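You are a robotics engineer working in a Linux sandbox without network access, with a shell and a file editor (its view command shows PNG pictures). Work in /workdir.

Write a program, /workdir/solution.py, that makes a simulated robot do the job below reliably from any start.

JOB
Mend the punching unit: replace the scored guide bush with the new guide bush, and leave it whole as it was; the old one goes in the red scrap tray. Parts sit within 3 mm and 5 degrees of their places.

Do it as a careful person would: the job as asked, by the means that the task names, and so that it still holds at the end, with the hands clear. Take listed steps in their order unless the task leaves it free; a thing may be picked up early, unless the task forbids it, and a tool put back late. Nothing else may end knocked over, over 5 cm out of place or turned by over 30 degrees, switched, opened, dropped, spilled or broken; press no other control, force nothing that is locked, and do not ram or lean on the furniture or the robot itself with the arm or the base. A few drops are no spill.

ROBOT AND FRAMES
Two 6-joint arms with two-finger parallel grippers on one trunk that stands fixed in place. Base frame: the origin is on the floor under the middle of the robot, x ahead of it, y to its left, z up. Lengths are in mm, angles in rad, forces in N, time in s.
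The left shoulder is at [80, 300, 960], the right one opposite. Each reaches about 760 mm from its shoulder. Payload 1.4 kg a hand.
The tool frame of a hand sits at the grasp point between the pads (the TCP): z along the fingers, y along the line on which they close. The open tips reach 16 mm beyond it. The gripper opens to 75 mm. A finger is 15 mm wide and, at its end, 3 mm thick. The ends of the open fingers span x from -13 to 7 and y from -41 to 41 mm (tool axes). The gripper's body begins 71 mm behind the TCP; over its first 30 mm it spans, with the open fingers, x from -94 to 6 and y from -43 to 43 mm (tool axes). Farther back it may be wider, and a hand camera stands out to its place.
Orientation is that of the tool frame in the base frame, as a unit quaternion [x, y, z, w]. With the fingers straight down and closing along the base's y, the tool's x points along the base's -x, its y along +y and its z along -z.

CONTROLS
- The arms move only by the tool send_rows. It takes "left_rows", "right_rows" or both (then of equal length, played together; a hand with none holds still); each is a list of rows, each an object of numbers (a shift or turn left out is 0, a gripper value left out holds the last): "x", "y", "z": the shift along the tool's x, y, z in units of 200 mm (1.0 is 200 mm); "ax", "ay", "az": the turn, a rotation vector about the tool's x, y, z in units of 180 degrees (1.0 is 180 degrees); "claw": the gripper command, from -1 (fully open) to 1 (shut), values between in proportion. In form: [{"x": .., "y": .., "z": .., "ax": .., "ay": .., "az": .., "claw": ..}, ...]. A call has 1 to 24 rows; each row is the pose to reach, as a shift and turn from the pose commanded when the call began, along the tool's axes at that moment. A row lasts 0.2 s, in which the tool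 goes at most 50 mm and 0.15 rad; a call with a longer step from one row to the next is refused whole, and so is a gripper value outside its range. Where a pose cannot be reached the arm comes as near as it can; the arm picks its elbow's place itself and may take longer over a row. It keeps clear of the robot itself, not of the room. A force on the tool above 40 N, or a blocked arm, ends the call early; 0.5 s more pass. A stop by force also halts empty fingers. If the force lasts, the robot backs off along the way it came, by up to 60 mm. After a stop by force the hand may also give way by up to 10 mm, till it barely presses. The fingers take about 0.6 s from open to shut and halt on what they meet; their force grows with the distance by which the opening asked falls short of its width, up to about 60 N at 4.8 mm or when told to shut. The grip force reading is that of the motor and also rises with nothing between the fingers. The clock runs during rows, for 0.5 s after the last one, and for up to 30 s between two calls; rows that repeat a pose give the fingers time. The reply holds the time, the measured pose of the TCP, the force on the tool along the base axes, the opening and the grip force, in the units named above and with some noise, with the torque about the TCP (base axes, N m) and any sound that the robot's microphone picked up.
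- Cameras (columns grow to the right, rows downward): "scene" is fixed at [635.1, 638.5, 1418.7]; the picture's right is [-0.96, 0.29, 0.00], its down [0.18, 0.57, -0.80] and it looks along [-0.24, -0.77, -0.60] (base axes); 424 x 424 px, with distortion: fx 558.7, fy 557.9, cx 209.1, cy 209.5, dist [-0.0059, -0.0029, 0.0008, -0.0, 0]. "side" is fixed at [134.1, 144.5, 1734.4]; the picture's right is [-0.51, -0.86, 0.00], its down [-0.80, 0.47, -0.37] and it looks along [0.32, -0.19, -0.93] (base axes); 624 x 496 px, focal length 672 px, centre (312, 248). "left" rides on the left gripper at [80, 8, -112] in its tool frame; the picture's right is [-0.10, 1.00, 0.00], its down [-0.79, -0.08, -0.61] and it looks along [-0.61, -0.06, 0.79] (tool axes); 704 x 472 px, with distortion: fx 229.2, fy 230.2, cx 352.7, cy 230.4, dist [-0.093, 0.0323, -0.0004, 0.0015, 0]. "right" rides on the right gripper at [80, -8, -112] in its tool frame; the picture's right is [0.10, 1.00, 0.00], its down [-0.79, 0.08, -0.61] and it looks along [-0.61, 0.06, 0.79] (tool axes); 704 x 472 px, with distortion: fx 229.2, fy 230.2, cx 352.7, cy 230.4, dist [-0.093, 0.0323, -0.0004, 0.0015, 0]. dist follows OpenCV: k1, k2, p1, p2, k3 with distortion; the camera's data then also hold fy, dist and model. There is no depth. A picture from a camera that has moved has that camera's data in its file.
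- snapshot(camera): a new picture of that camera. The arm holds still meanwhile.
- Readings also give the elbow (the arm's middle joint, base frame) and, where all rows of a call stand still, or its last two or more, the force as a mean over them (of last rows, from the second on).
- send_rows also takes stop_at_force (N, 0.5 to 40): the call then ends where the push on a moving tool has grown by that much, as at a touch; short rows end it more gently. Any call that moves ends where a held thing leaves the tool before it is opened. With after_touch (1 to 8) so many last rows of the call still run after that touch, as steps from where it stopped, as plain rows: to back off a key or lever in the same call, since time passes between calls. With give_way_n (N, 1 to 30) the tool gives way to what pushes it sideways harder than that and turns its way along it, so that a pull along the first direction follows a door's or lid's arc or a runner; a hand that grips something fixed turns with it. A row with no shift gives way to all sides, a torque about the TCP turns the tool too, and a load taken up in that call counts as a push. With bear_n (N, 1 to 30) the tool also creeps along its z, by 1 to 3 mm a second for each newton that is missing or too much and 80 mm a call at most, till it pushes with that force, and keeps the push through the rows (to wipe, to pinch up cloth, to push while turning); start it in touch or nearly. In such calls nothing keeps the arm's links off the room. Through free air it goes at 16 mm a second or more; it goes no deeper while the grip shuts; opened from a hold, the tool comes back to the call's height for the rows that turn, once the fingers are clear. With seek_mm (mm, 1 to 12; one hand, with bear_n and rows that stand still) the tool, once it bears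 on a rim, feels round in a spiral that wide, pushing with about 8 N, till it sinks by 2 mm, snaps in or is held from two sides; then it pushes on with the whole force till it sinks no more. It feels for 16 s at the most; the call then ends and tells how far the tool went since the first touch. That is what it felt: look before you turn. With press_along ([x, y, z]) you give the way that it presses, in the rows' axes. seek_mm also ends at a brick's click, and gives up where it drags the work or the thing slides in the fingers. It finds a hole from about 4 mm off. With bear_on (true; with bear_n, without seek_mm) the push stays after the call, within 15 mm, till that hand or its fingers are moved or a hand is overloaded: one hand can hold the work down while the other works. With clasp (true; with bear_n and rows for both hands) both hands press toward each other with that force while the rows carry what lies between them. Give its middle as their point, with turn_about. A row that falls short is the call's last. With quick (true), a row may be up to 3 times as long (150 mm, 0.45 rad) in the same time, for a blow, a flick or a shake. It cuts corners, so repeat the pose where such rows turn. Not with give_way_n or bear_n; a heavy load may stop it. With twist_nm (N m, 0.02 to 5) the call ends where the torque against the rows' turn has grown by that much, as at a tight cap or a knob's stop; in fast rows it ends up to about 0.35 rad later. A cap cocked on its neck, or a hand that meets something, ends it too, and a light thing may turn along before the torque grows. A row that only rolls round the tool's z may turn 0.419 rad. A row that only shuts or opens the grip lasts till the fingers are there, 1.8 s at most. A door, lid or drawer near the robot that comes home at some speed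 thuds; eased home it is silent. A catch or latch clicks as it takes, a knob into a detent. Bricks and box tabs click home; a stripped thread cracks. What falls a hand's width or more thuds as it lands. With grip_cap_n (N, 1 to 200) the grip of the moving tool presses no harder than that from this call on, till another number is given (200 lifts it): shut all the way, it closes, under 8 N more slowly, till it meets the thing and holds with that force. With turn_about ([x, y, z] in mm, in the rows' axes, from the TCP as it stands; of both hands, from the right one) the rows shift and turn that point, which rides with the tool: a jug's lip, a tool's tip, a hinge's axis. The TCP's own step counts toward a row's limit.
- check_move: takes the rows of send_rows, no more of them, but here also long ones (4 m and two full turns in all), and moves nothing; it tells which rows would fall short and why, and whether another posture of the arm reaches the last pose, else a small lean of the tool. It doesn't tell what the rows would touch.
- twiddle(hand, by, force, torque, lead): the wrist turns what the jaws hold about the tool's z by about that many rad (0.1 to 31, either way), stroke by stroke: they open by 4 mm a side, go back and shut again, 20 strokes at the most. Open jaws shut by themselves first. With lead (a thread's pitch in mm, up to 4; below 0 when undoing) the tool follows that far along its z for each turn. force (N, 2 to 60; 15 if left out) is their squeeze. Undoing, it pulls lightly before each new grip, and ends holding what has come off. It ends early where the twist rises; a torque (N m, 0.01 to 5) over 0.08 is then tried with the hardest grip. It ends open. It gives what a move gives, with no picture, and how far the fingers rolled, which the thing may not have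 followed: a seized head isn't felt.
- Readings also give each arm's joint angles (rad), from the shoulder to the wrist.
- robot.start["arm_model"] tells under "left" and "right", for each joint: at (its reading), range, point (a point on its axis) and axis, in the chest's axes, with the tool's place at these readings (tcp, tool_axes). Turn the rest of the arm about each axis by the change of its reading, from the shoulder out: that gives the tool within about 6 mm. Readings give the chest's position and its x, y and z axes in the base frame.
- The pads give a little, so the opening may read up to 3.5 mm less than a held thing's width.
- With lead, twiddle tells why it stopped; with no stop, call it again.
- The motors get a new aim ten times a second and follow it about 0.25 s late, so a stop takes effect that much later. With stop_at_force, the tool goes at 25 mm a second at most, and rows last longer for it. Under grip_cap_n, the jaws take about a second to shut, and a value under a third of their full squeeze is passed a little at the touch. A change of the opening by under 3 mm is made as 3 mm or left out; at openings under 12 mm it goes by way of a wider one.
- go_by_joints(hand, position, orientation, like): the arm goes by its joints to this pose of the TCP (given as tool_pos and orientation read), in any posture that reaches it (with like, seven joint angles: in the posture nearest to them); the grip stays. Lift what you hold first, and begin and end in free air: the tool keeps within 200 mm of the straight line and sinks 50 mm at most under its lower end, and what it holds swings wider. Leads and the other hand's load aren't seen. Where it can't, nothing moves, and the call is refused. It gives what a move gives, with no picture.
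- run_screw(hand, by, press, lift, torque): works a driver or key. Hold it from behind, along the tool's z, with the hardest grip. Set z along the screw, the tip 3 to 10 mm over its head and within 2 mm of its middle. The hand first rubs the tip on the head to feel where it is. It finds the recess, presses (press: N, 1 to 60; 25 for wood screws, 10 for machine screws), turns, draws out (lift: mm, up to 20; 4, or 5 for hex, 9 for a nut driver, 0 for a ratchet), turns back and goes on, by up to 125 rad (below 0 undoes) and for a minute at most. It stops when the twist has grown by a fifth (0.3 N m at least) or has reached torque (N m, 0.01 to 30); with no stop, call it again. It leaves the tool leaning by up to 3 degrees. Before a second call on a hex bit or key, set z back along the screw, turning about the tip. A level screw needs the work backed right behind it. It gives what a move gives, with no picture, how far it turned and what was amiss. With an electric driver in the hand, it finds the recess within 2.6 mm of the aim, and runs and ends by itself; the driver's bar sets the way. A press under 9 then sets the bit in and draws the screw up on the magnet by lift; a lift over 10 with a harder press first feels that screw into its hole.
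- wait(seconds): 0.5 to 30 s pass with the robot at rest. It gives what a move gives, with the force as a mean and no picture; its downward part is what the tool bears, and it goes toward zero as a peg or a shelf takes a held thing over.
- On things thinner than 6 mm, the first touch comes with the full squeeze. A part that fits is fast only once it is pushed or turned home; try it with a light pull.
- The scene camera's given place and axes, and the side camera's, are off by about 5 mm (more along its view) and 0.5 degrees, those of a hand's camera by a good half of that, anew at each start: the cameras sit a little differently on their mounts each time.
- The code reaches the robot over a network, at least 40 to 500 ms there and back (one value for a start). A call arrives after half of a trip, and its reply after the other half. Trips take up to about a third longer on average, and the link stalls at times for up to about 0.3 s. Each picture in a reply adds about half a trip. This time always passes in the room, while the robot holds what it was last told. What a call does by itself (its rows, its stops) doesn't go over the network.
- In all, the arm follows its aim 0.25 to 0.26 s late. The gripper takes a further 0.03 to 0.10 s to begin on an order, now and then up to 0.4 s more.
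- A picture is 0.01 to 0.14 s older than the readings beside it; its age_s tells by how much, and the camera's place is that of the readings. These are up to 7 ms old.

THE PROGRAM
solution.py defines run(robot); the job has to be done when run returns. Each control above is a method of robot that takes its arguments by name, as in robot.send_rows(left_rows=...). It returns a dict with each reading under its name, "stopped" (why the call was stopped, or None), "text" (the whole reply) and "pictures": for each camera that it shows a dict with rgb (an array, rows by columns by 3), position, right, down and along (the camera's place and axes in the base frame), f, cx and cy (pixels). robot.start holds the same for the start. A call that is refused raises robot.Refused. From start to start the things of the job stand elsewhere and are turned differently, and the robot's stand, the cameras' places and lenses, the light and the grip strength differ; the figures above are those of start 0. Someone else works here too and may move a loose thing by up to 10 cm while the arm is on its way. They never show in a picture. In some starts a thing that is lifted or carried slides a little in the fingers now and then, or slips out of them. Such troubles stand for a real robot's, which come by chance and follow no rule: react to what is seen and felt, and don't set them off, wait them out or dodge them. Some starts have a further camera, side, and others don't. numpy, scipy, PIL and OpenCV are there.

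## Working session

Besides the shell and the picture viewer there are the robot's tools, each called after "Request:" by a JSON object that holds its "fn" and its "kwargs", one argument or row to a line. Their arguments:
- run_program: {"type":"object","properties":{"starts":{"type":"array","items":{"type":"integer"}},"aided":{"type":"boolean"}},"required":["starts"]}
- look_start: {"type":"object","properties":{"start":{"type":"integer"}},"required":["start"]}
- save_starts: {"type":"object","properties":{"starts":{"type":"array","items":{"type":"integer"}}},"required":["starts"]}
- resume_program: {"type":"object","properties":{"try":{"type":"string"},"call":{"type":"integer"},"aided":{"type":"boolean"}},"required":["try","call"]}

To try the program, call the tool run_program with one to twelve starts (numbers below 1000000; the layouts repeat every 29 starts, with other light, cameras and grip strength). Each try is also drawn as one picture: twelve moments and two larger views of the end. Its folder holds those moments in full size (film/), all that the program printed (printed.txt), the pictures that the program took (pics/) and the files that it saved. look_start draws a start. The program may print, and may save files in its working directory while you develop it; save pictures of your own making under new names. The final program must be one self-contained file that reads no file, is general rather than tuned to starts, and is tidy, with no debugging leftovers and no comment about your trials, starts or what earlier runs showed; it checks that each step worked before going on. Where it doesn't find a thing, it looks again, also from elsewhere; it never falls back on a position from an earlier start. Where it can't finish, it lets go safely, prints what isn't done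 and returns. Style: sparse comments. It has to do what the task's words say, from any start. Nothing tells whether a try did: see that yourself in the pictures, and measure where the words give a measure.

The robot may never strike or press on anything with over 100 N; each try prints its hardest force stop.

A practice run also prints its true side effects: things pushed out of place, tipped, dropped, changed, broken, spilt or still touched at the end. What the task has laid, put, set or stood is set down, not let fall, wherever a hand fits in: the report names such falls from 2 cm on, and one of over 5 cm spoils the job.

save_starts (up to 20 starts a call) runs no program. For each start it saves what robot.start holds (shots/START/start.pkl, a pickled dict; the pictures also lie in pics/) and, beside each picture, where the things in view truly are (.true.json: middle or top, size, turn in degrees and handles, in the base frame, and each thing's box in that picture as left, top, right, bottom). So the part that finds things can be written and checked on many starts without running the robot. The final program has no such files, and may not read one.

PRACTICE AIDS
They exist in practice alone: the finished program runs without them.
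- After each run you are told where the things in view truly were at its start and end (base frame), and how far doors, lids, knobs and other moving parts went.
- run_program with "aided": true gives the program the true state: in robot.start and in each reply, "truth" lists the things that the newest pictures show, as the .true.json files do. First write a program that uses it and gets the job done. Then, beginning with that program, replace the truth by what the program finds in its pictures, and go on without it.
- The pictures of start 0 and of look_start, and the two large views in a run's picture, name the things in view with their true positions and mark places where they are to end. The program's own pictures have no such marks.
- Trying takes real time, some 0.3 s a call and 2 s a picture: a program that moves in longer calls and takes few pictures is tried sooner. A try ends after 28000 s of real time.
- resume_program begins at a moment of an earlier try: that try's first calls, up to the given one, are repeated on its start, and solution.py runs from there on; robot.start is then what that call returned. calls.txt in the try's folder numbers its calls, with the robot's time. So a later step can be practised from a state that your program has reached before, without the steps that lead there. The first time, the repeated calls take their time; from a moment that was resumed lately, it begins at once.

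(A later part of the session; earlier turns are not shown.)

```bash
cd /workdir; wc -l dev/p*.py; ls runs | tail -5
```

```text
  289 dev/p1_core.py
  370 dev/p2_shapes.py
  337 dev/p3_hand.py
  751 dev/p4_job.py
   13 dev/pc.py
   10 dev/pc0.py
   10 dev/peck.py
    6 dev/pics.py
 1786 total
037_start6
037_start7
038_start13
039_start7
040_start6
```

```bash
cd /workdir; cat dev/p1_core.py dev/p2_shapes.py
```

```text
from contextlib import suppress
from functools import cache
from itertools import islice, product
import pickle, sys  #D

import cv2
import numpy as np
from scipy.spatial.transform import Rotation

X, Y, Z = np.eye(3)
I3 = np.eye(3)
rad = np.radians


def vec(*v):
    return np.array(v, float)


def norm(v):
    return np.linalg.norm(v, axis=-1)


def unit(v):
    return v / (norm(v)[..., None] + 1e-12)


def rot(v):
    return cv2.Rodrigues(np.asarray(v, float))[0]


def rotvec(R):
    return Rotation.from_matrix(R).as_rotvec()


def turn(a):
    return rot(Z * a)


def lean(yaw, pitch):
    """Tool axes with the fingers down, swung forward by pitch and heading along yaw."""
    return turn(yaw) @ rot(-Y * pitch) @ np.diag([-1.0, 1.0, -1.0])


def bearing(v):
    return np.arctan2(v[1], v[0])


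def heading_of(R):
    return bearing(np.cross(R[:, 1], Z))


def pitch_of(R):
    return np.arctan2(-R[2, 0], -R[2, 2])


def spread(shift, angle):
    return np.diag(np.r_[np.broadcast_to(shift, 3), rad(np.broadcast_to(angle, 3))] ** 2)


class Trouble(Exception):
    pass


class Missed(Trouble):
    """A step failed, but the part's place is known."""


class Astray(Trouble):
    """A part is not where it was thought to be."""


class Picture:
    def __init__(self, pic):
        self.img = pic["rgb"].astype(np.float32)
        self.R = Rotation.from_matrix(np.column_stack([pic["right"], pic["down"], pic["along"]])).as_matrix()
        self.t = np.array(pic["position"], float)
        self.f = vec(pic["f"], pic.get("fy", pic["f"]))
        self.c = vec(pic["cx"], pic["cy"])
        self.dist = np.array(pic.get("dist", np.zeros(5)), float)
        self.blurred = {}

    def slopes(self, blur):
        if blur not in self.blurred:
            soft = cv2.GaussianBlur(np.log(self.img + 12), (0, 0), blur)
            self.blurred[blur] = [cv2.Sobel(soft, -1, *d) * blur / 4 for d in ((1, 0), (0, 1))]
        return self.blurred[blur]

    def project(self, P):
        Q = (P - self.t) @ self.R
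        z = np.maximum(Q[..., 2], 1.0)
        x, y = Q[..., 0] / z, Q[..., 1] / z
        r = np.minimum(x * x + y * y, 9.0)
        k1, k2, p1, p2, k3 = self.dist
        g = 1 + r * (k1 + r * (k2 + r * k3))
        uv = np.stack([x * g + 2 * p1 * x * y + p2 * (r + 2 * x * x), y * g + p1 * (r + 2 * y * y) + 2 * p2 * x * y], -1)
        return np.clip(uv * self.f + self.c, -3000, 3000)

    def rays(self, uv):
        K = np.array([[self.f[0], 0, self.c[0]], [0, self.f[1], self.c[1]], [0, 0, 1]])
        xy = cv2.undistortPoints(np.asarray(uv, float).reshape(-1, 1, 2), K, self.dist).reshape(-1, 2)
        return np.c_[xy, np.ones(len(xy))] @ self.R.T

    def on_level(self, uv, z):
        d = self.rays(uv)
        return self.t + d * ((z - self.t[2]) / np.minimum(d[:, 2], -1e-3))[:, None]

    def inside(self, uv, margin=5):
        h, w = self.img.shape[:2]
        return (uv[..., 0] > margin) & (uv[..., 0] < w - 1 - margin) & (uv[..., 1] > margin) & (uv[..., 1] < h - 1 - margin)


def sample(img, uv):
    flat = uv.reshape(-1, 2).astype(np.float32)
    grid = np.resize(flat, (len(flat) // 1024 + 1, 1024, 2))
    out = cv2.remap(img, grid, None, cv2.INTER_LINEAR, borderMode=cv2.BORDER_REPLICATE)
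    return out.reshape((-1,) + img.shape[2:])[:len(flat)].reshape(uv.shape[:-1] + img.shape[2:])


# An outline has one row per point: place, tangent, way inward, colour gained inward, 1 for a thin line.
ANY, GREEN, RED = vec(0, 0, 0), vec(-1, 1, 0), vec(1, -1, 0)
STEEL, DARK, YELLOW, GREY = vec(0, 0, 0), -vec(0.3, 0.3, 0.3), vec(0, 1, -1), vec(-0.25, -0.75, 1)


def marks(P, T, D, colour, thin=0):
    cols = [np.broadcast_to(np.asarray(a, float), P.shape) for a in (P, T, D, colour)]
    return np.hstack(cols + [np.full((len(P), 1), float(thin))])


def line(a, b, inward, colour, thin=0, step=3.0, trim=2.0):
    a, b = vec(*a), vec(*b)
    length = norm(b - a)
    s = np.linspace(trim, length - trim, max(2, int(length / step)))
    return marks(a + s[:, None] * unit(b - a), unit(b - a), inward, colour, thin)


def normals(pic, edges, R, p):
    P = edges[:, :3] @ R.T + p
    uv = pic.project(P)
    along = unit(pic.project(P + 0.2 * edges[:, 3:6] @ R.T) - uv)
    n = along[:, ::-1] * (1, -1)
    n *= np.sign((n * (pic.project(P + 0.2 * edges[:, 6:9] @ R.T) - uv)).sum(1))[:, None]
    return P, uv, n


def find_edges(pic, edges, uv, n, reach):
    """Offset along the normal, and weight, of the picture's edge that best suits each point."""
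    s = np.arange(-reach - 1.5, reach + 1.6, 0.5)
    at = uv[:, None] + np.arange(s[0] - 2.5, s[-1] + 2.6, 0.5)[:, None] * n[:, None]
    side = (n[:, ::-1] * (1, -1))[:, None]
    row = sum(sample(pic.img, at + k * side) for k in (-1.2, 0, 1.2)) / 3
    colour = edges[:, None, 9:12]

    def response(row):
        step = row[:, 7:-3] + row[:, 6:-4] - row[:, 4:-6] - row[:, 3:-7]
        groove = row[:, 10:] + row[:, :-10] - 2 * row[:, 5:-5]
        change = np.where(edges[:, 12, None, None] > 0, groove, step)
        return np.where(norm(colour) > 0, (change * colour).sum(2), 0.4 * norm(change))

    e = 3 * response(row) / (row[:, 7:-3].mean(2) + row[:, 3:-7].mean(2) + row.mean((1, 2))[:, None] + 30)
    peaks = e[:, 3:-3] * (e[:, 3:-3] >= e[:, 2:-4]) * (e[:, 3:-3] >= e[:, 4:-2])
    i, k = np.arange(len(uv)), (peaks * (1 - 0.5 * (s[3:-3] / reach) ** 2)).argmax(1)
    weight = np.clip(peaks[i, k] / 0.25, 0, 1) * (peaks[i, k] > 0.06)
    # Blur shifts an edge toward its dark side, except in linear light.
    e = response((row / 255) ** 2.2)
    k = k + 1 + e[i[:, None], k[:, None] + np.arange(1, 6)].argmax(1)
    a, b, c = e[i, k - 1], e[i, k], e[i, k + 1]
    return s[k] + 0.5 * np.clip((a - c) / (2 * np.minimum(a - 2 * b + c, -1e-9)), -0.5, 0.5), weight


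def fit_pose(pic, outline, R, p, cov, pivot=None, hidden=None, reaches=(5, 3, 2, 2), start=None):
    """Pulls a body's outline onto the picture's edges. cov is the doubt in its shift and its turn about pivot."""
    pivot = p if pivot is None else pivot
    prior = np.linalg.inv(cov)
    x = np.zeros(6) if start is None else start.copy()

    def pose(x):
        Q = rot(x[3:])
        return Q @ R, pivot + Q @ (p - pivot) + x[:3]

    info, share, count = prior, 0.0, 0
    for reach in reaches:
        R1, p1 = pose(x)
        edges = outline(R1.T @ (pic.t - p1))
        P, uv, n = normals(pic, edges, R1, p1)
        seen = pic.inside(uv) if hidden is None else pic.inside(uv) & ~hidden(P)
        if seen.sum() < 8:
            return Fit(*pose(x), x, cov, 0.0, 0)
        edges, uv, n = edges[seen], uv[seen], n[seen]
        offset, weight = find_edges(pic, edges, uv, n, reach)
        goal = uv + n * offset[:, None]

        def miss(x):
            R2, p2 = pose(x)
            return ((pic.project(edges[:, :3] @ R2.T + p2) - goal) * n).sum(1)

        for _ in range(3):
            r = miss(x)
            J = np.column_stack([(miss(x + h) - r) / h.sum() for h in np.diag([1e-2] * 3 + [1e-4] * 3)])
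            w = weight / (1 + (r / max(0.5, reach / 4)) ** 2) / 0.7 ** 2
            info = J.T @ (J * w[:, None]) + prior
            x = x - np.linalg.solve(info, J.T @ (w * r) + prior @ x)
        good = (weight > 0) & (np.abs(miss(x)) < 0.9)
        share, count = good.mean(), int(good.sum())
    return Fit(*pose(x), x, np.linalg.inv(info), share, count)


class Fit:
    def __init__(self, R, p, x, cov, share, count):
        self.R, self.p, self.x, self.cov, self.share, self.count = R, p, x, cov, share, count


def match(pic, outline, spots, R, blur, hidden, tile=45):
    """For each spot: how well the outline suits the picture's edges there, and the share of it that is in sight."""
    gx, gy = pic.slopes(blur)
    out = np.zeros((2, len(spots)))
    tiles = np.unique(np.floor((spots - spots.min(0, initial=np.inf)) / tile), axis=0, return_inverse=True)[1].ravel()
    for k in np.unique(tiles):
        these = tiles == k
        middle = spots[these].mean(0)
        edges = outline((pic.t - middle) @ R)
        edges = edges[edges[:, 12] == 0]
        edges = edges[::len(edges) // 70 + 1]
        if not len(edges):
            continue
        P, _, n = normals(pic, edges, R, middle)
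        uv = pic.project(P + (spots[these] - middle)[:, None])
        a, b = sample(gx, uv), sample(gy, uv)
        across, along = a * n[:, :1] + b * n[:, 1:], a * n[:, 1:] - b * n[:, :1]
        colour, u, v = edges[:, 9:12], (across ** 2).sum(2), (along ** 2).sum(2)
        gain = (across * colour).sum(2)
        score = np.where(norm(colour) > 0, gain / np.sqrt(gain ** 2 + (along * colour).sum(2) ** 2 + 0.05 ** 2),
                         (u - v) / (u + v + 0.07 ** 2))
        seen = pic.inside(uv, 2) if hidden is None else pic.inside(uv, 2) & ~hidden(P)
        out[:, these] = (score * seen).mean(1), seen.mean(1)
    return out


def sweep(pic, outline, spots, turns=(I3,), blur=1.0, hidden=None):
    """Scores the outline at each spot and in each turn; yields (score, R, p), best first and well apart."""
    spots = spots[pic.inside(pic.project(spots), -20)]
    scores, seen = np.stack([match(pic, outline, spots, R, blur, hidden) for R in turns], 2)
    scores /= np.maximum(seen, 0.65)
    while scores.size and scores.max() > 0:
        i, k = np.unravel_index(scores.argmax(), scores.shape)
        yield scores[i, k], turns[k], spots[i]
        scores[np.ix_(norm(spots - spots[i]) < 20, [np.trace(R.T @ turns[k]) > 2.8 for R in turns])] = 0


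def yaws(step, span=360):
    return [turn(a) for a in rad(np.arange(0, span, step))]


def grid(centre, reach, step):
    x, y = (np.arange(-r, r + 0.1, step) for r in np.broadcast_to(reach, 2))
    return centre + np.stack(np.meshgrid(x, y, [0.0]), -1).reshape(-1, 3)


class Arm:
    def __init__(self, model, chest):
        keep = [i for i, a in enumerate(model["axis"]) if norm(vec(*a)) > 0.5]
        self.keep = keep
        self.q0 = vec(*model["at"])[keep]
        self.limits = np.array(model["range"])[keep]
        self.points = np.array(model["point"])[keep] + chest
        self.axes = unit(np.array(model["axis"])[keep])
        self.tcp = vec(*model["tcp"]) + chest
        self.R0 = Rotation.from_matrix(np.array(model["tool_axes"]).T).as_matrix()

    def forward(self, q):
        R, t, points, axes = I3, np.zeros(3), [], []
        for point, axis, a in zip(self.points, self.axes, q - self.q0):
            points.append(R @ point + t)
            axes.append(R @ axis)
            Q = rot(axis * a)
            t, R = t + R @ (point - Q @ point), R @ Q
        p = R @ self.tcp + t
        return p, R @ self.R0, np.vstack([np.cross(axes, p - np.array(points)).T, np.array(axes).T])

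    def inverse(self, p, R, q):
        scale = vec(1, 1, 1, 200, 200, 200)
        for _ in range(40):
            p1, R1, J = self.forward(q)
            e = np.r_[p - p1, rotvec(R @ R1.T)] * scale
            if norm(e) < 0.01:
                break
            J = J * scale[:, None]
            dq = np.linalg.solve(J.T @ J + 4 * np.eye(6), J.T @ e)
            q = np.clip(q + dq * min(1, 0.4 / np.abs(dq).max()), self.limits[:, 0], self.limits[:, 1])
        return q, norm(e)


def finger_outline(gap):
    out = []
    for s in (-1, 1):
        tip, end, corner, front, kink, heel = ((x, s * (gap / 2 + u), z) for x, u, z in (
            (6.4, 0, 13.8), (6.4, 2.5, 13.8), (-6.5, 0, 14.1), (-33.6, 0, -25), (6.5, 7.3, -12.7), (6.3, 22.1, -48)))
        out += [line(tip, end, -Z, DARK, step=0.8, trim=0.7), line(tip, corner, s * Y, DARK, step=4, trim=3),
                line(corner, front, s * Y, DARK), line(end, kink, -s * Y, DARK), line(kink, heel, -s * Y, DARK)]
    return np.vstack(out)


def circle(z, r, colour=ANY, x=0.0, inward=0.0):
    a = np.linspace(0, 2 * np.pi, int(4 * r), endpoint=False)
    out = np.c_[np.cos(a), np.sin(a), 0 * a]
    return marks(r * out + vec(x, 0, z), out[:, [1, 0, 2]] * (-1, 1, 0), inward - out, colour)


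def flanks(eye, steps, sparse=1.8):
    for (low, high, r, colour), s in product(steps, (-1, 1)):
        if high - low > 3 and norm(eye[:2]) > r:
            way = turn(s * np.arccos(r / norm(eye[:2]))) @ unit(eye * (1, 1, 0))
            yield line(r * way + low * Z, r * way + high * Z, -way, colour, step=1.8 if r > 6 else sparse, trim=1.2)


def behind_cylinder(eye, P, low, high, r):
    d = eye - P
    ends = (vec(low, high)[:, None] - P[:, 2]) / np.where(np.abs(d[:, 2]) < 1e-6, 1e-6, d[:, 2])
    first, last = np.maximum(ends.min(0), 0), np.minimum(ends.max(0), 1)
    s = np.clip(-(P[:, :2] * d[:, :2]).sum(1) / ((d[:, :2] ** 2).sum(1) + 1e-9), first, last)
    return (first < last) & (norm(P[:, :2] + s[:, None] * d[:, :2]) < r)


def behind_box(eye, P, low, high):
    d = np.where(np.abs(eye - P) < 1e-6, 1e-6, eye - P)
    a, b = (low - P) / d, (high - P) / d
    return np.maximum(np.minimum(a, b).max(1), 0) < np.minimum(np.maximum(a, b).min(1), 1)


class Round:
    """A turned part along z: cylinders (low, high, radius, colour or None if not drawn) and bores (z, radius).
    level is the fingertips' height on it when it stands; lying and leans are its tilts in degrees when it has fallen."""

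    def __init__(self, steps, bores=(), level=0.0, lying=90.0, leans=(22, 42, 62, 102, 122, 141, 160, 180)):
        self.steps, self.level, self.lying, self.leans = steps, level, rad(lying), rad(leans)
        self.high = max(step[1] for step in steps)
        low, high, self.radius, _ = max(steps, key=lambda step: step[2])
        self.waist = (low + high) / 2
        self.tinted = [(low, high, r, float(colour is not STEEL)) for low, high, r, colour in steps]
        self.drawn = [step for step in steps if step[3] is not None]
        self.rims = np.vstack([circle(z, r) for low, high, r, _ in self.drawn for z in (low, high)[high - low < 3:]]
                              + [circle(z, r, DARK) for z, r in bores])
        self.hoops = np.vstack([circle(z, r, tinted, inward=inward)[::3] for low, high, r, tinted in self.tinted
                                for z, inward in ((low, Z), (high, -Z))])
        self.hull = np.array([r * R[0] + z * Z for low, high, r, _ in steps
                              for z in np.linspace(low, high, 2 + int((high - low) / 20)) for R in yaws(45)])

    def hides(self, eye, P, grow=-0.1):
        return np.any([behind_cylinder(eye, P, low - grow, high + grow, r + grow) for low, high, r, _ in self.steps], 0)

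    def aside(self, P, R):
        axis = R[:2, 2]
        s = np.clip(P[..., :2] @ axis / (axis @ axis + 1e-9), 0, self.high)
        return norm(P[..., :2] - s[..., None] * axis) - self.radius

    def outline(self, eye):
        out = np.vstack([self.rims, *flanks(eye, self.drawn)])
        return out[~self.hides(eye, out[:, :3])]

    def silhouette(self, eye, hue):
        out = np.vstack([self.hoops, *flanks(eye, self.tinted, 4.5)])
        out[:, 9:12] = np.where(out[:, 9:12], hue, GREY)
        P = out[:, :3]
        return out[~self.hides(eye, P, -0.3) & ~self.hides(2 * P - eye, P, -0.3) & (np.abs(out[:, 3:6] @ unit(eye)) < 0.87)]
< truncated lines 364-380 >
... outline(self, eye):
        (x0, y0, _), (x1, y1, h) = self.hull
        ring = [vec(x0, y0, 0), vec(x1, y0, 0), vec(x1, y1, 0), vec(x0, y1, 0)]
        sides = [(a, b, np.cross(Z, unit(b - a))) for a, b in zip(ring, ring[1:] + ring[:1])]
        facing = [(eye - a) @ inward < 0 for a, _, inward in sides]
        out = list(self.top)
        for i, (a, b, inward) in enumerate(sides):
            out.append(line(a + h * Z, b + h * Z, inward, ANY if facing[i] else self.colour))
            if facing[i]:
                out.append(line(a, b, Z, self.colour))
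            if facing[i] != facing[i - 1]:
                out.append(line(a, a + h * Z, b - a if facing[i] else inward, self.colour))
        return np.vstack(out)


class Thing:
    """A shape and its place; p is None while the place is unknown. A part has its home in the unit."""

    def __init__(self, name, shape, home=None, hue=None):
        self.name, self.shape, self.whole, self.home, self.hue = name, shape, shape, home, hue
        self.R, self.p = I3, None

    def hides(self, eye, P):
        return self.shape.hides((eye - self.p) @ self.R, (P - self.p) @ self.R, 1.5) & (self.shape is not TRAY)

    def aside(self, P):
        return self.shape.aside(P - self.p, self.R)

    def top(self):
        return self.hull()[:, 2].max()

    def gap_to(self, P):
        side, above = self.aside(P), P[:, 2] - self.top()
        if self.shape is TRAY:
            side = np.abs(side + 2) - 2
        return np.where((side > 0) & (above > 0), np.hypot(side, above), np.maximum(side, above))

    def upright(self):
        return self.R[2, 2] > 0.95

    def waist(self):
        return self.p + self.shape.waist * self.R[:, 2]

    def base(self):
        """Where the part would stand if it were set upright about the place where it is gripped."""
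        return self.p + self.shape.level * (self.R[:, 2] - Z)

    def hull(self):
        return self.p + self.shape.hull @ self.R.T


def punch_shape(collar):
    return Round([(0.8, collar, 4.95, STEEL), (collar, collar + 10, 16.8, STEEL), (collar + 10, 90, 4.95, STEEL),
                  (90, 101.7, 11, DARK), (101.7, 103.7, 9.4, DARK)], level=collar + 1.5, lying=82)


def bush_shape(colour):
    return Round([(0, 3, 11, None), (3, 38.7, 12, colour), (38.7, 48, 17.7, colour), (48, 55, 7.6, None)], [(55, 5.5)], 40, 80.5)


# The unit's own frame is the world: origin on the bench under the punch, y from the nose to the back, z up.
TOP, NOSE, BACK, HALF = 82.0, -25.8, 136.8, 26.0
BENCH, TRAY_FLOOR, WIDE_HOLE = 740.0, 4.0, -65.7
FRAME = Box((-HALF, HALF), (NOSE, BACK), TOP)
HOLE = circle(30, 5.9, DARK)
BLOCK = Box((-95.7, 28.3), (-26, 26), 30, ANY, [HOLE, circle(30, 12.65, DARK, WIDE_HOLE)])
TRAY = Box((-65, 65), (-50, 50), 28, RED)
OLD_BUSH, NEW_BUSH = bush_shape(ANY), bush_shape(YELLOW)
SPRING = Round([(0, 1.2, 15, None), (1.2, 34, 15.75, RED)], [(0, 8.4), (34, 8.4)], 10, leans=(22, 42, 62))
PUNCH = punch_shape(80)
BARE_PUNCH = Round([(0.8, 90, 4.95, STEEL), (90, 101.7, 11, DARK), (101.7, 103.7, 9.4, DARK)], level=91, lying=86)
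RING = Round([(0, 10, 16.7, ANY)], [(10, 5.8)], lying=0, leans=())
HEAD = Round([(0, 11.7, 10.85, DARK), (11.7, 13.7, 9.4, DARK)])
# The collar with the punch standing in it: sunk in a hole, or on the same level.
COLLAR, FLAT_COLLAR = (Round([(0, 10, 16.7, ANY), (10, 22, 4.95, ANY), (22, 66, 5, None), (66, 104, 11, None)], level=2) for _ in range(2))
STACK = Round([(82, 92, 18, ANY), (92, 126, 15.8, RED), (126, 136, 17, ANY), (136, 150, 11, DARK)])


def frame_outline(eye):
    s = 1.0 if eye[0] > 0 else -1.0
    far, rim, face = -s * 24.9, s * 25.25, s * HALF
    out = [line((rim, NOSE, 81.25), (rim, BACK, 81.25), Z, GREEN, 1)]
    if eye[2] > TOP + 10:
        out.append(line((far, NOSE, TOP), (far, BACK, TOP), s * X, GREEN))
    for y, inward, ledges in ((NOSE, Y, (TOP, 50, 28.4)), (BACK, -Y, (TOP,))):
        if (y - eye[1]) * inward[1] > 15:
            out += [line((far, y, z), (-far, y, z), -Z, ANY) for z in ledges]
            out += [line((-s * 24.6, y, low), (-s * 24.6, y, high), s * X, GREEN) for low, high in ((1, 26), (52, 80))]
        elif (y - eye[1]) * inward[1] < 0 and eye[2] > TOP + 10:
            out.append(line((far, y, TOP), (-far, y, TOP), inward, GREEN))
    if abs(eye[0]) > HALF + 15:
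        out += [line((face, 135.5, 1), (face, 135.5, 80.5), -Y, GREEN), line((face, -24.4, 0.8), (face, 135.5, 0.8), Z, GREEN),
                line((face, -24.5, 52), (face, -24.5, 80.5), Y, GREEN), line((face, -24.3, 1), (face, -24.3, 26), Y, GREEN),
                line((rim, NOSE, 27.7), (rim, 66, 27.7), Z, GREEN, 1)]
        if s < 0:
            out += [line((face, 66, 24), (face, 122, 24), -Z, -DARK), line((face, 66, 4.3), (face, 66, 24), Y, -DARK),
                    line((face, 121.9, 4.3), (face, 121.9, 24), -Y, -DARK)]
    return np.vstack(out)


def seek_frame(pic, hidden, reach=56):
    """Rough shift and turn of the frame's outline that best fits the green in the picture."""
    soft = cv2.GaussianBlur(pic.img, (0, 0), 1)
    green = np.clip((soft[..., 1] - soft[..., 0]) / (soft.sum(2) + 20) * 10, 0, 1)
    green = cv2.GaussianBlur(green, (0, 0), 2)
    edges = frame_outline(pic.t)
    edges = edges[(edges[:, 12] == 0) & (edges[:, 10] == 1) & ~hidden(edges[:, :3]) & pic.inside(pic.project(edges[:, :3]))]
    if len(edges) < 8:
        return []
    middle = edges[:, :3].mean(0)
    sight = unit(middle - pic.t)
    shifts = np.mgrid[-reach:reach + 1:2, -reach:reach + 1:2].reshape(2, -1).T
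    found = []
    for roll in rad([-8, -4, 0, 4, 8]):
        for depth in (-24, -12, 0, 12, 24):
            R = rot(sight * roll)
            p = middle - R @ middle + sight * depth
            _, uv, n = normals(pic, edges, R, p)
            at = uv + shifts[:, None]
            score = (sample(green, at + 3 * n) - sample(green, at - 3 * n)).sum(1)
            centre = pic.project(middle) + shifts[score.argmax()]
            swing = rot(np.cross(sight, unit(pic.rays(centre)[0])))
            found.append((score.max(), swing @ R, pic.t + swing @ (p - pic.t)))
    return [f[1:] for f in sorted(found, key=lambda f: -f[0])[:4]]


def unit_outline(eye):
    frame, stack = frame_outline(eye), STACK.outline(eye)
    return np.vstack([frame[~STACK.hides(eye, frame[:, :3])], stack[np.abs(stack[:, 5]) > 0.5]])


def seek_unit(pic, hidden):
    """The unit's best fit anywhere on the bench, for a picture placed in the base frame."""
    soft = cv2.GaussianBlur(pic.img, (0, 0), 2)
    green = (soft[..., 1] - np.maximum(soft[..., 0], soft[..., 2])) / (soft.sum(2) + 20)
    spots = grid(vec(450, 0, BENCH), (400, 750), 8)
    uv = pic.project(spots + 60 * Z)
    spots = spots[pic.inside(uv) & (sample(cv2.dilate(green, np.ones((9, 9))), uv) > 0.02)]
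    fits = []
    for score, R, p in islice(sweep(pic, unit_outline, spots, yaws(10), 2.5, hidden), 5):
        fit = fit_pose(pic, frame_outline, R, p, spread(15, 4), p + R @ vec(0, 55, 50),
                       lambda P: hidden(P) | STACK.hides((pic.t - p) @ R, (P - p) @ R, 2), (8, 6, 4, 3, 2))
        fit.score = score  #D
        if score > 0.55 and fit.share > 0.78 and fit.count > 120:
            fits.append(fit)
    return max(fits, key=lambda f: f.count * f.share, default=None)


def tint(pic, spots, r, z, hue):
    """How much more of a hue there is in a ring at each spot than round about it."""
    inner, outer = (np.log(sample(pic.img, pic.project(spots[..., None, :] + ring[::len(ring) // 16, :3])) + 8) @ hue
                    for ring in (circle(z, r), circle(0, 2 * r + 30)))
    return inner.mean(-1) - np.median(outer, -1)


def seek(pic, thing, centre, reach, hidden, rise=0.01):
    """The best fit within reach of centre and within rise of its level, or None. A turned part keeps its tilt."""
    shape, blur = thing.shape, max(1.0, 300 / norm(centre - pic.t))
    if shape is BLOCK:
        holes = islice(sweep(pic, lambda eye: HOLE, grid(centre, reach, 2), blur=0.8 * blur, hidden=hidden), 8)
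        found = [c for _, _, p in holes for c in islice(sweep(pic, shape.outline, p[None], yaws(4), 1.2 * blur, hidden), 1)]
        least = 0.56
    elif shape is TRAY:
        spots = grid(centre, reach, 6)
        spots = spots[tint(pic, spots, 32, 15, RED) > 0.2]
        found, least = list(islice(sweep(pic, shape.outline, spots, yaws(6, 180), 2 * blur, hidden), 2)), 0.6
    else:
        spots = grid(centre, reach, 3 if reach > 30 else 1.5)
        if shape is NEW_BUSH and reach > 30:
            spots = spots[tint(pic, spots, 13, 48, YELLOW) > 0.15]
        outline = shape.outline if thing.upright() else lambda eye: shape.silhouette(eye, thing.hue)
        found, least = list(islice(sweep(pic, outline, spots, [thing.R], blur, hidden), 2)), 0.42
    for score, R, p in sorted(found, key=lambda c: -c[0])[:2]:
        fit = fit_pose(pic, shape.outline, R, p, spread((4, 4, rise), (0.01, 0.01, 3)), None, hidden, (4, 3, 2, 2))
        pic.log['notes'].append(('seek', round(score, 2), round(fit.share, 2), fit.count, fit.p.round(1)))  #D
        if score > least and fit.share > (0.3 if shape is TRAY else 0.45):
            return fit
    return None


def coloured(views, hue, P, grow=5):
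    """How much each point stands out by a hue in each view; NaN where it is out of sight."""
    out = []
    for pic, hidden in views:
        uv = pic.project(P)
        shade = cv2.GaussianBlur(np.log(pic.img + 8) @ hue, (0, 0), 2)
        shade = cv2.dilate(shade - cv2.blur(shade, (71, 71)), np.ones((grow, grow)))
        out.append(np.where(pic.inside(uv) & ~hidden(P), sample(shade, uv), np.nan))
    return np.array(out)


def rated(views, shape, hue, R, spots, likely):
    score, seen = sum(match(pic, lambda eye: shape.silhouette(eye, hue), spots, R, 2.5, hidden) for pic, hidden in views)
    return [(s, likely, R, p) for s, p in zip(score / np.maximum(seen, 1.4) + 0.1 * likely, spots) if s > 0.35]


def resting_poses(views, shape, hue, centre, ground):
    """Rough poses of a part that stands, lies or leans on the ground."""
    spots = grid(centre, 140, 4)
    colour = np.fmax(*(np.fmin.reduce(coloured(views, hue, spots + (ground(spots) + z)[:, None] * Z))
                       for z in (min(14, shape.high), shape.waist)))
    spots = spots[np.argsort(-colour)[:400]]
    for tilt in {0, shape.lying, *shape.leans}:
        for R in yaws(360 / (1 + int(shape.high * np.sin(tilt) / 3))):
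            R = R @ rot(Y * tilt)
            hull = (shape.hull - shape.waist * Z) @ R.T
            z = (ground(spots[:, None] + hull) - hull[:, 2]).max(1)
            yield from rated(views, shape, hue, R, spots + z[:, None] * Z - shape.waist * R[:, 2], tilt in (0, shape.lying))


def punch_poses(views, hue, centre):
    """Rough poses of the punch: its head is a dark spot from all sides, and a grey bar runs from it."""
    spots = (grid(centre, 140, 3) + np.arange(11, 205, 3)[:, None, None] * Z).reshape(-1, 3)
    dark = np.nansum(np.minimum(coloured(views, hue, spots, 1), 1), 0)
    turns = [R @ rot(Y * tilt) for tilt in rad(np.arange(0, 181, 2.5)) for R in yaws(2.5 / (np.sin(tilt) + 0.007))]
    axes = np.array(turns)[:, :, 2]
    for _ in range(20):
        head = spots[dark.argmax()]
        bars = head - np.arange(25, 96, 7)[:, None, None] * axes
        grey = np.minimum(coloured(views, GREY, bars.reshape(-1, 3), 1), 0.25)
        grey = np.nan_to_num(grey, nan=0.05).reshape(-1, len(axes)).mean(0) * (bars[-1, :, 2] > -4)
        k = grey.argmax()
        yield grey[k] * dark.max(), False, turns[k], head - BARE_PUNCH.waist * axes[k]
        dark[norm(spots - head) < 14] = 0


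def seek_fallen(views, shape, hue, centre, ground, holes):
    """The best (merit, R, p) for a turned part that lies near centre in any way, or stands in one of the holes."""
    found = rated(views, shape, hue, I3, holes, True)
    found += punch_poses(views, hue, centre) if shape is BARE_PUNCH else resting_poses(views, shape, hue, centre, ground)
    best, tried = (0, I3, centre), []
    for _, likely, R, p in sorted(found, key=lambda c: -c[0])[:2000]:
        rivals = [A is R for kind, A, a in tried if kind == likely and norm(a - p) < 50]
        if len(tried) > 24 or len(rivals) > 3 or sum(rivals) > 1:
            continue
        tried.append((likely, R, p))
        cov = doubt = spread((3, 3, 0.3), (0.5, 0.5, 5)) if likely else spread(3, 6)
        total = np.zeros(3)
        for k, (pic, hidden) in enumerate(views * 3):
            fit = fit_pose(pic, shape.outline, R, p, cov, p + shape.waist * R[:, 2], hidden, (6, 4, 2) if k < 3 else (4, 2, 2))
            R, p, cov = fit.R, fit.p, fit.cov + 0.15 * doubt
            if k >= 2 * len(views):
                score, seen = match(pic, lambda eye: shape.silhouette(eye, hue), p[None], R, 1.5, hidden)[:, 0]
                total += score, fit.share * seen, seen
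        merit = total[:2].sum() / max(total[2], 1.4) + 0.1 * likely
        pic.log['notes'].append(('any', round(np.degrees(np.arccos(R[2, 2]))), round(float(total[0] / max(total[2], 1.4)) + 0.1 * likely, 2), round(float(total[1] / max(total[2], 1.4)), 2), p + R[:, 2] * shape.high / 2, 0))  #D
        if merit > best[0]:
            best = merit, R, p
    return best


def seek_collar(views, R, p):
    """How far from the punch's tip its collar is seen, or None if that is not on the punch."""
    offsets = np.arange(-12, 81)
    spots = p + offsets[:, None] * R[:, 2]
    score, seen = sum(match(pic, lambda eye: RING.silhouette(eye, GREY), spots, R, 2, hidden, 4) for pic, hidden in views)
    score /= np.maximum(seen, 1.2)
    offset = int(offsets[score.argmax()])
    views[-1][0].log['notes'].append(('collar', round(score.max(), 2), offset))  #D
    return max(offset, 1) if score.max() > 0.48 and offset > -6 else None


def seek_slid(pic, part, hidden):
    """The best fit of a held part that may have slid down in the fingers or swung about their line."""
    found, waist, jaws = [], part.waist(), pic.axes[:, 1]
    for R in [rot(jaws * a) @ part.R for a in rad(np.arange(-28, 29, 4))]:
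        spots = waist - part.shape.waist * R[:, 2] + np.arange(-14, 7, 1.5)[:, None] * Z
        found += islice(sweep(pic, part.shape.outline, spots, [R], hidden=hidden), 1)
    _, R, p = max(found, key=lambda c: c[0], default=(0, part.R, part.p))
    cov = np.zeros((6, 6))
    cov[3:, 3:] = np.outer(jaws, jaws) * rad(3) ** 2
    return fit_pose(pic, part.shape.outline, R, p, cov + spread((1, 1, 2), 0.3), p + part.shape.waist * R[:, 2], hidden, (4, 3, 2, 2))


def slid(pic, shape, R, p, span, hidden=None):
    """How far along its axis from p the shape is seen."""
    spots = p + np.arange(*span, 0.5)[:, None] * R[:, 2]
    score, _, place = next(sweep(pic, shape.outline, spots, [R], 0.8, hidden), (0, R, p))
    pic.log['notes'].append(('along', round(score, 2), round((place - p) @ R[:, 2], 1)))  #D
    return (place - p) @ R[:, 2] if score > 0.3 else np.inf
```

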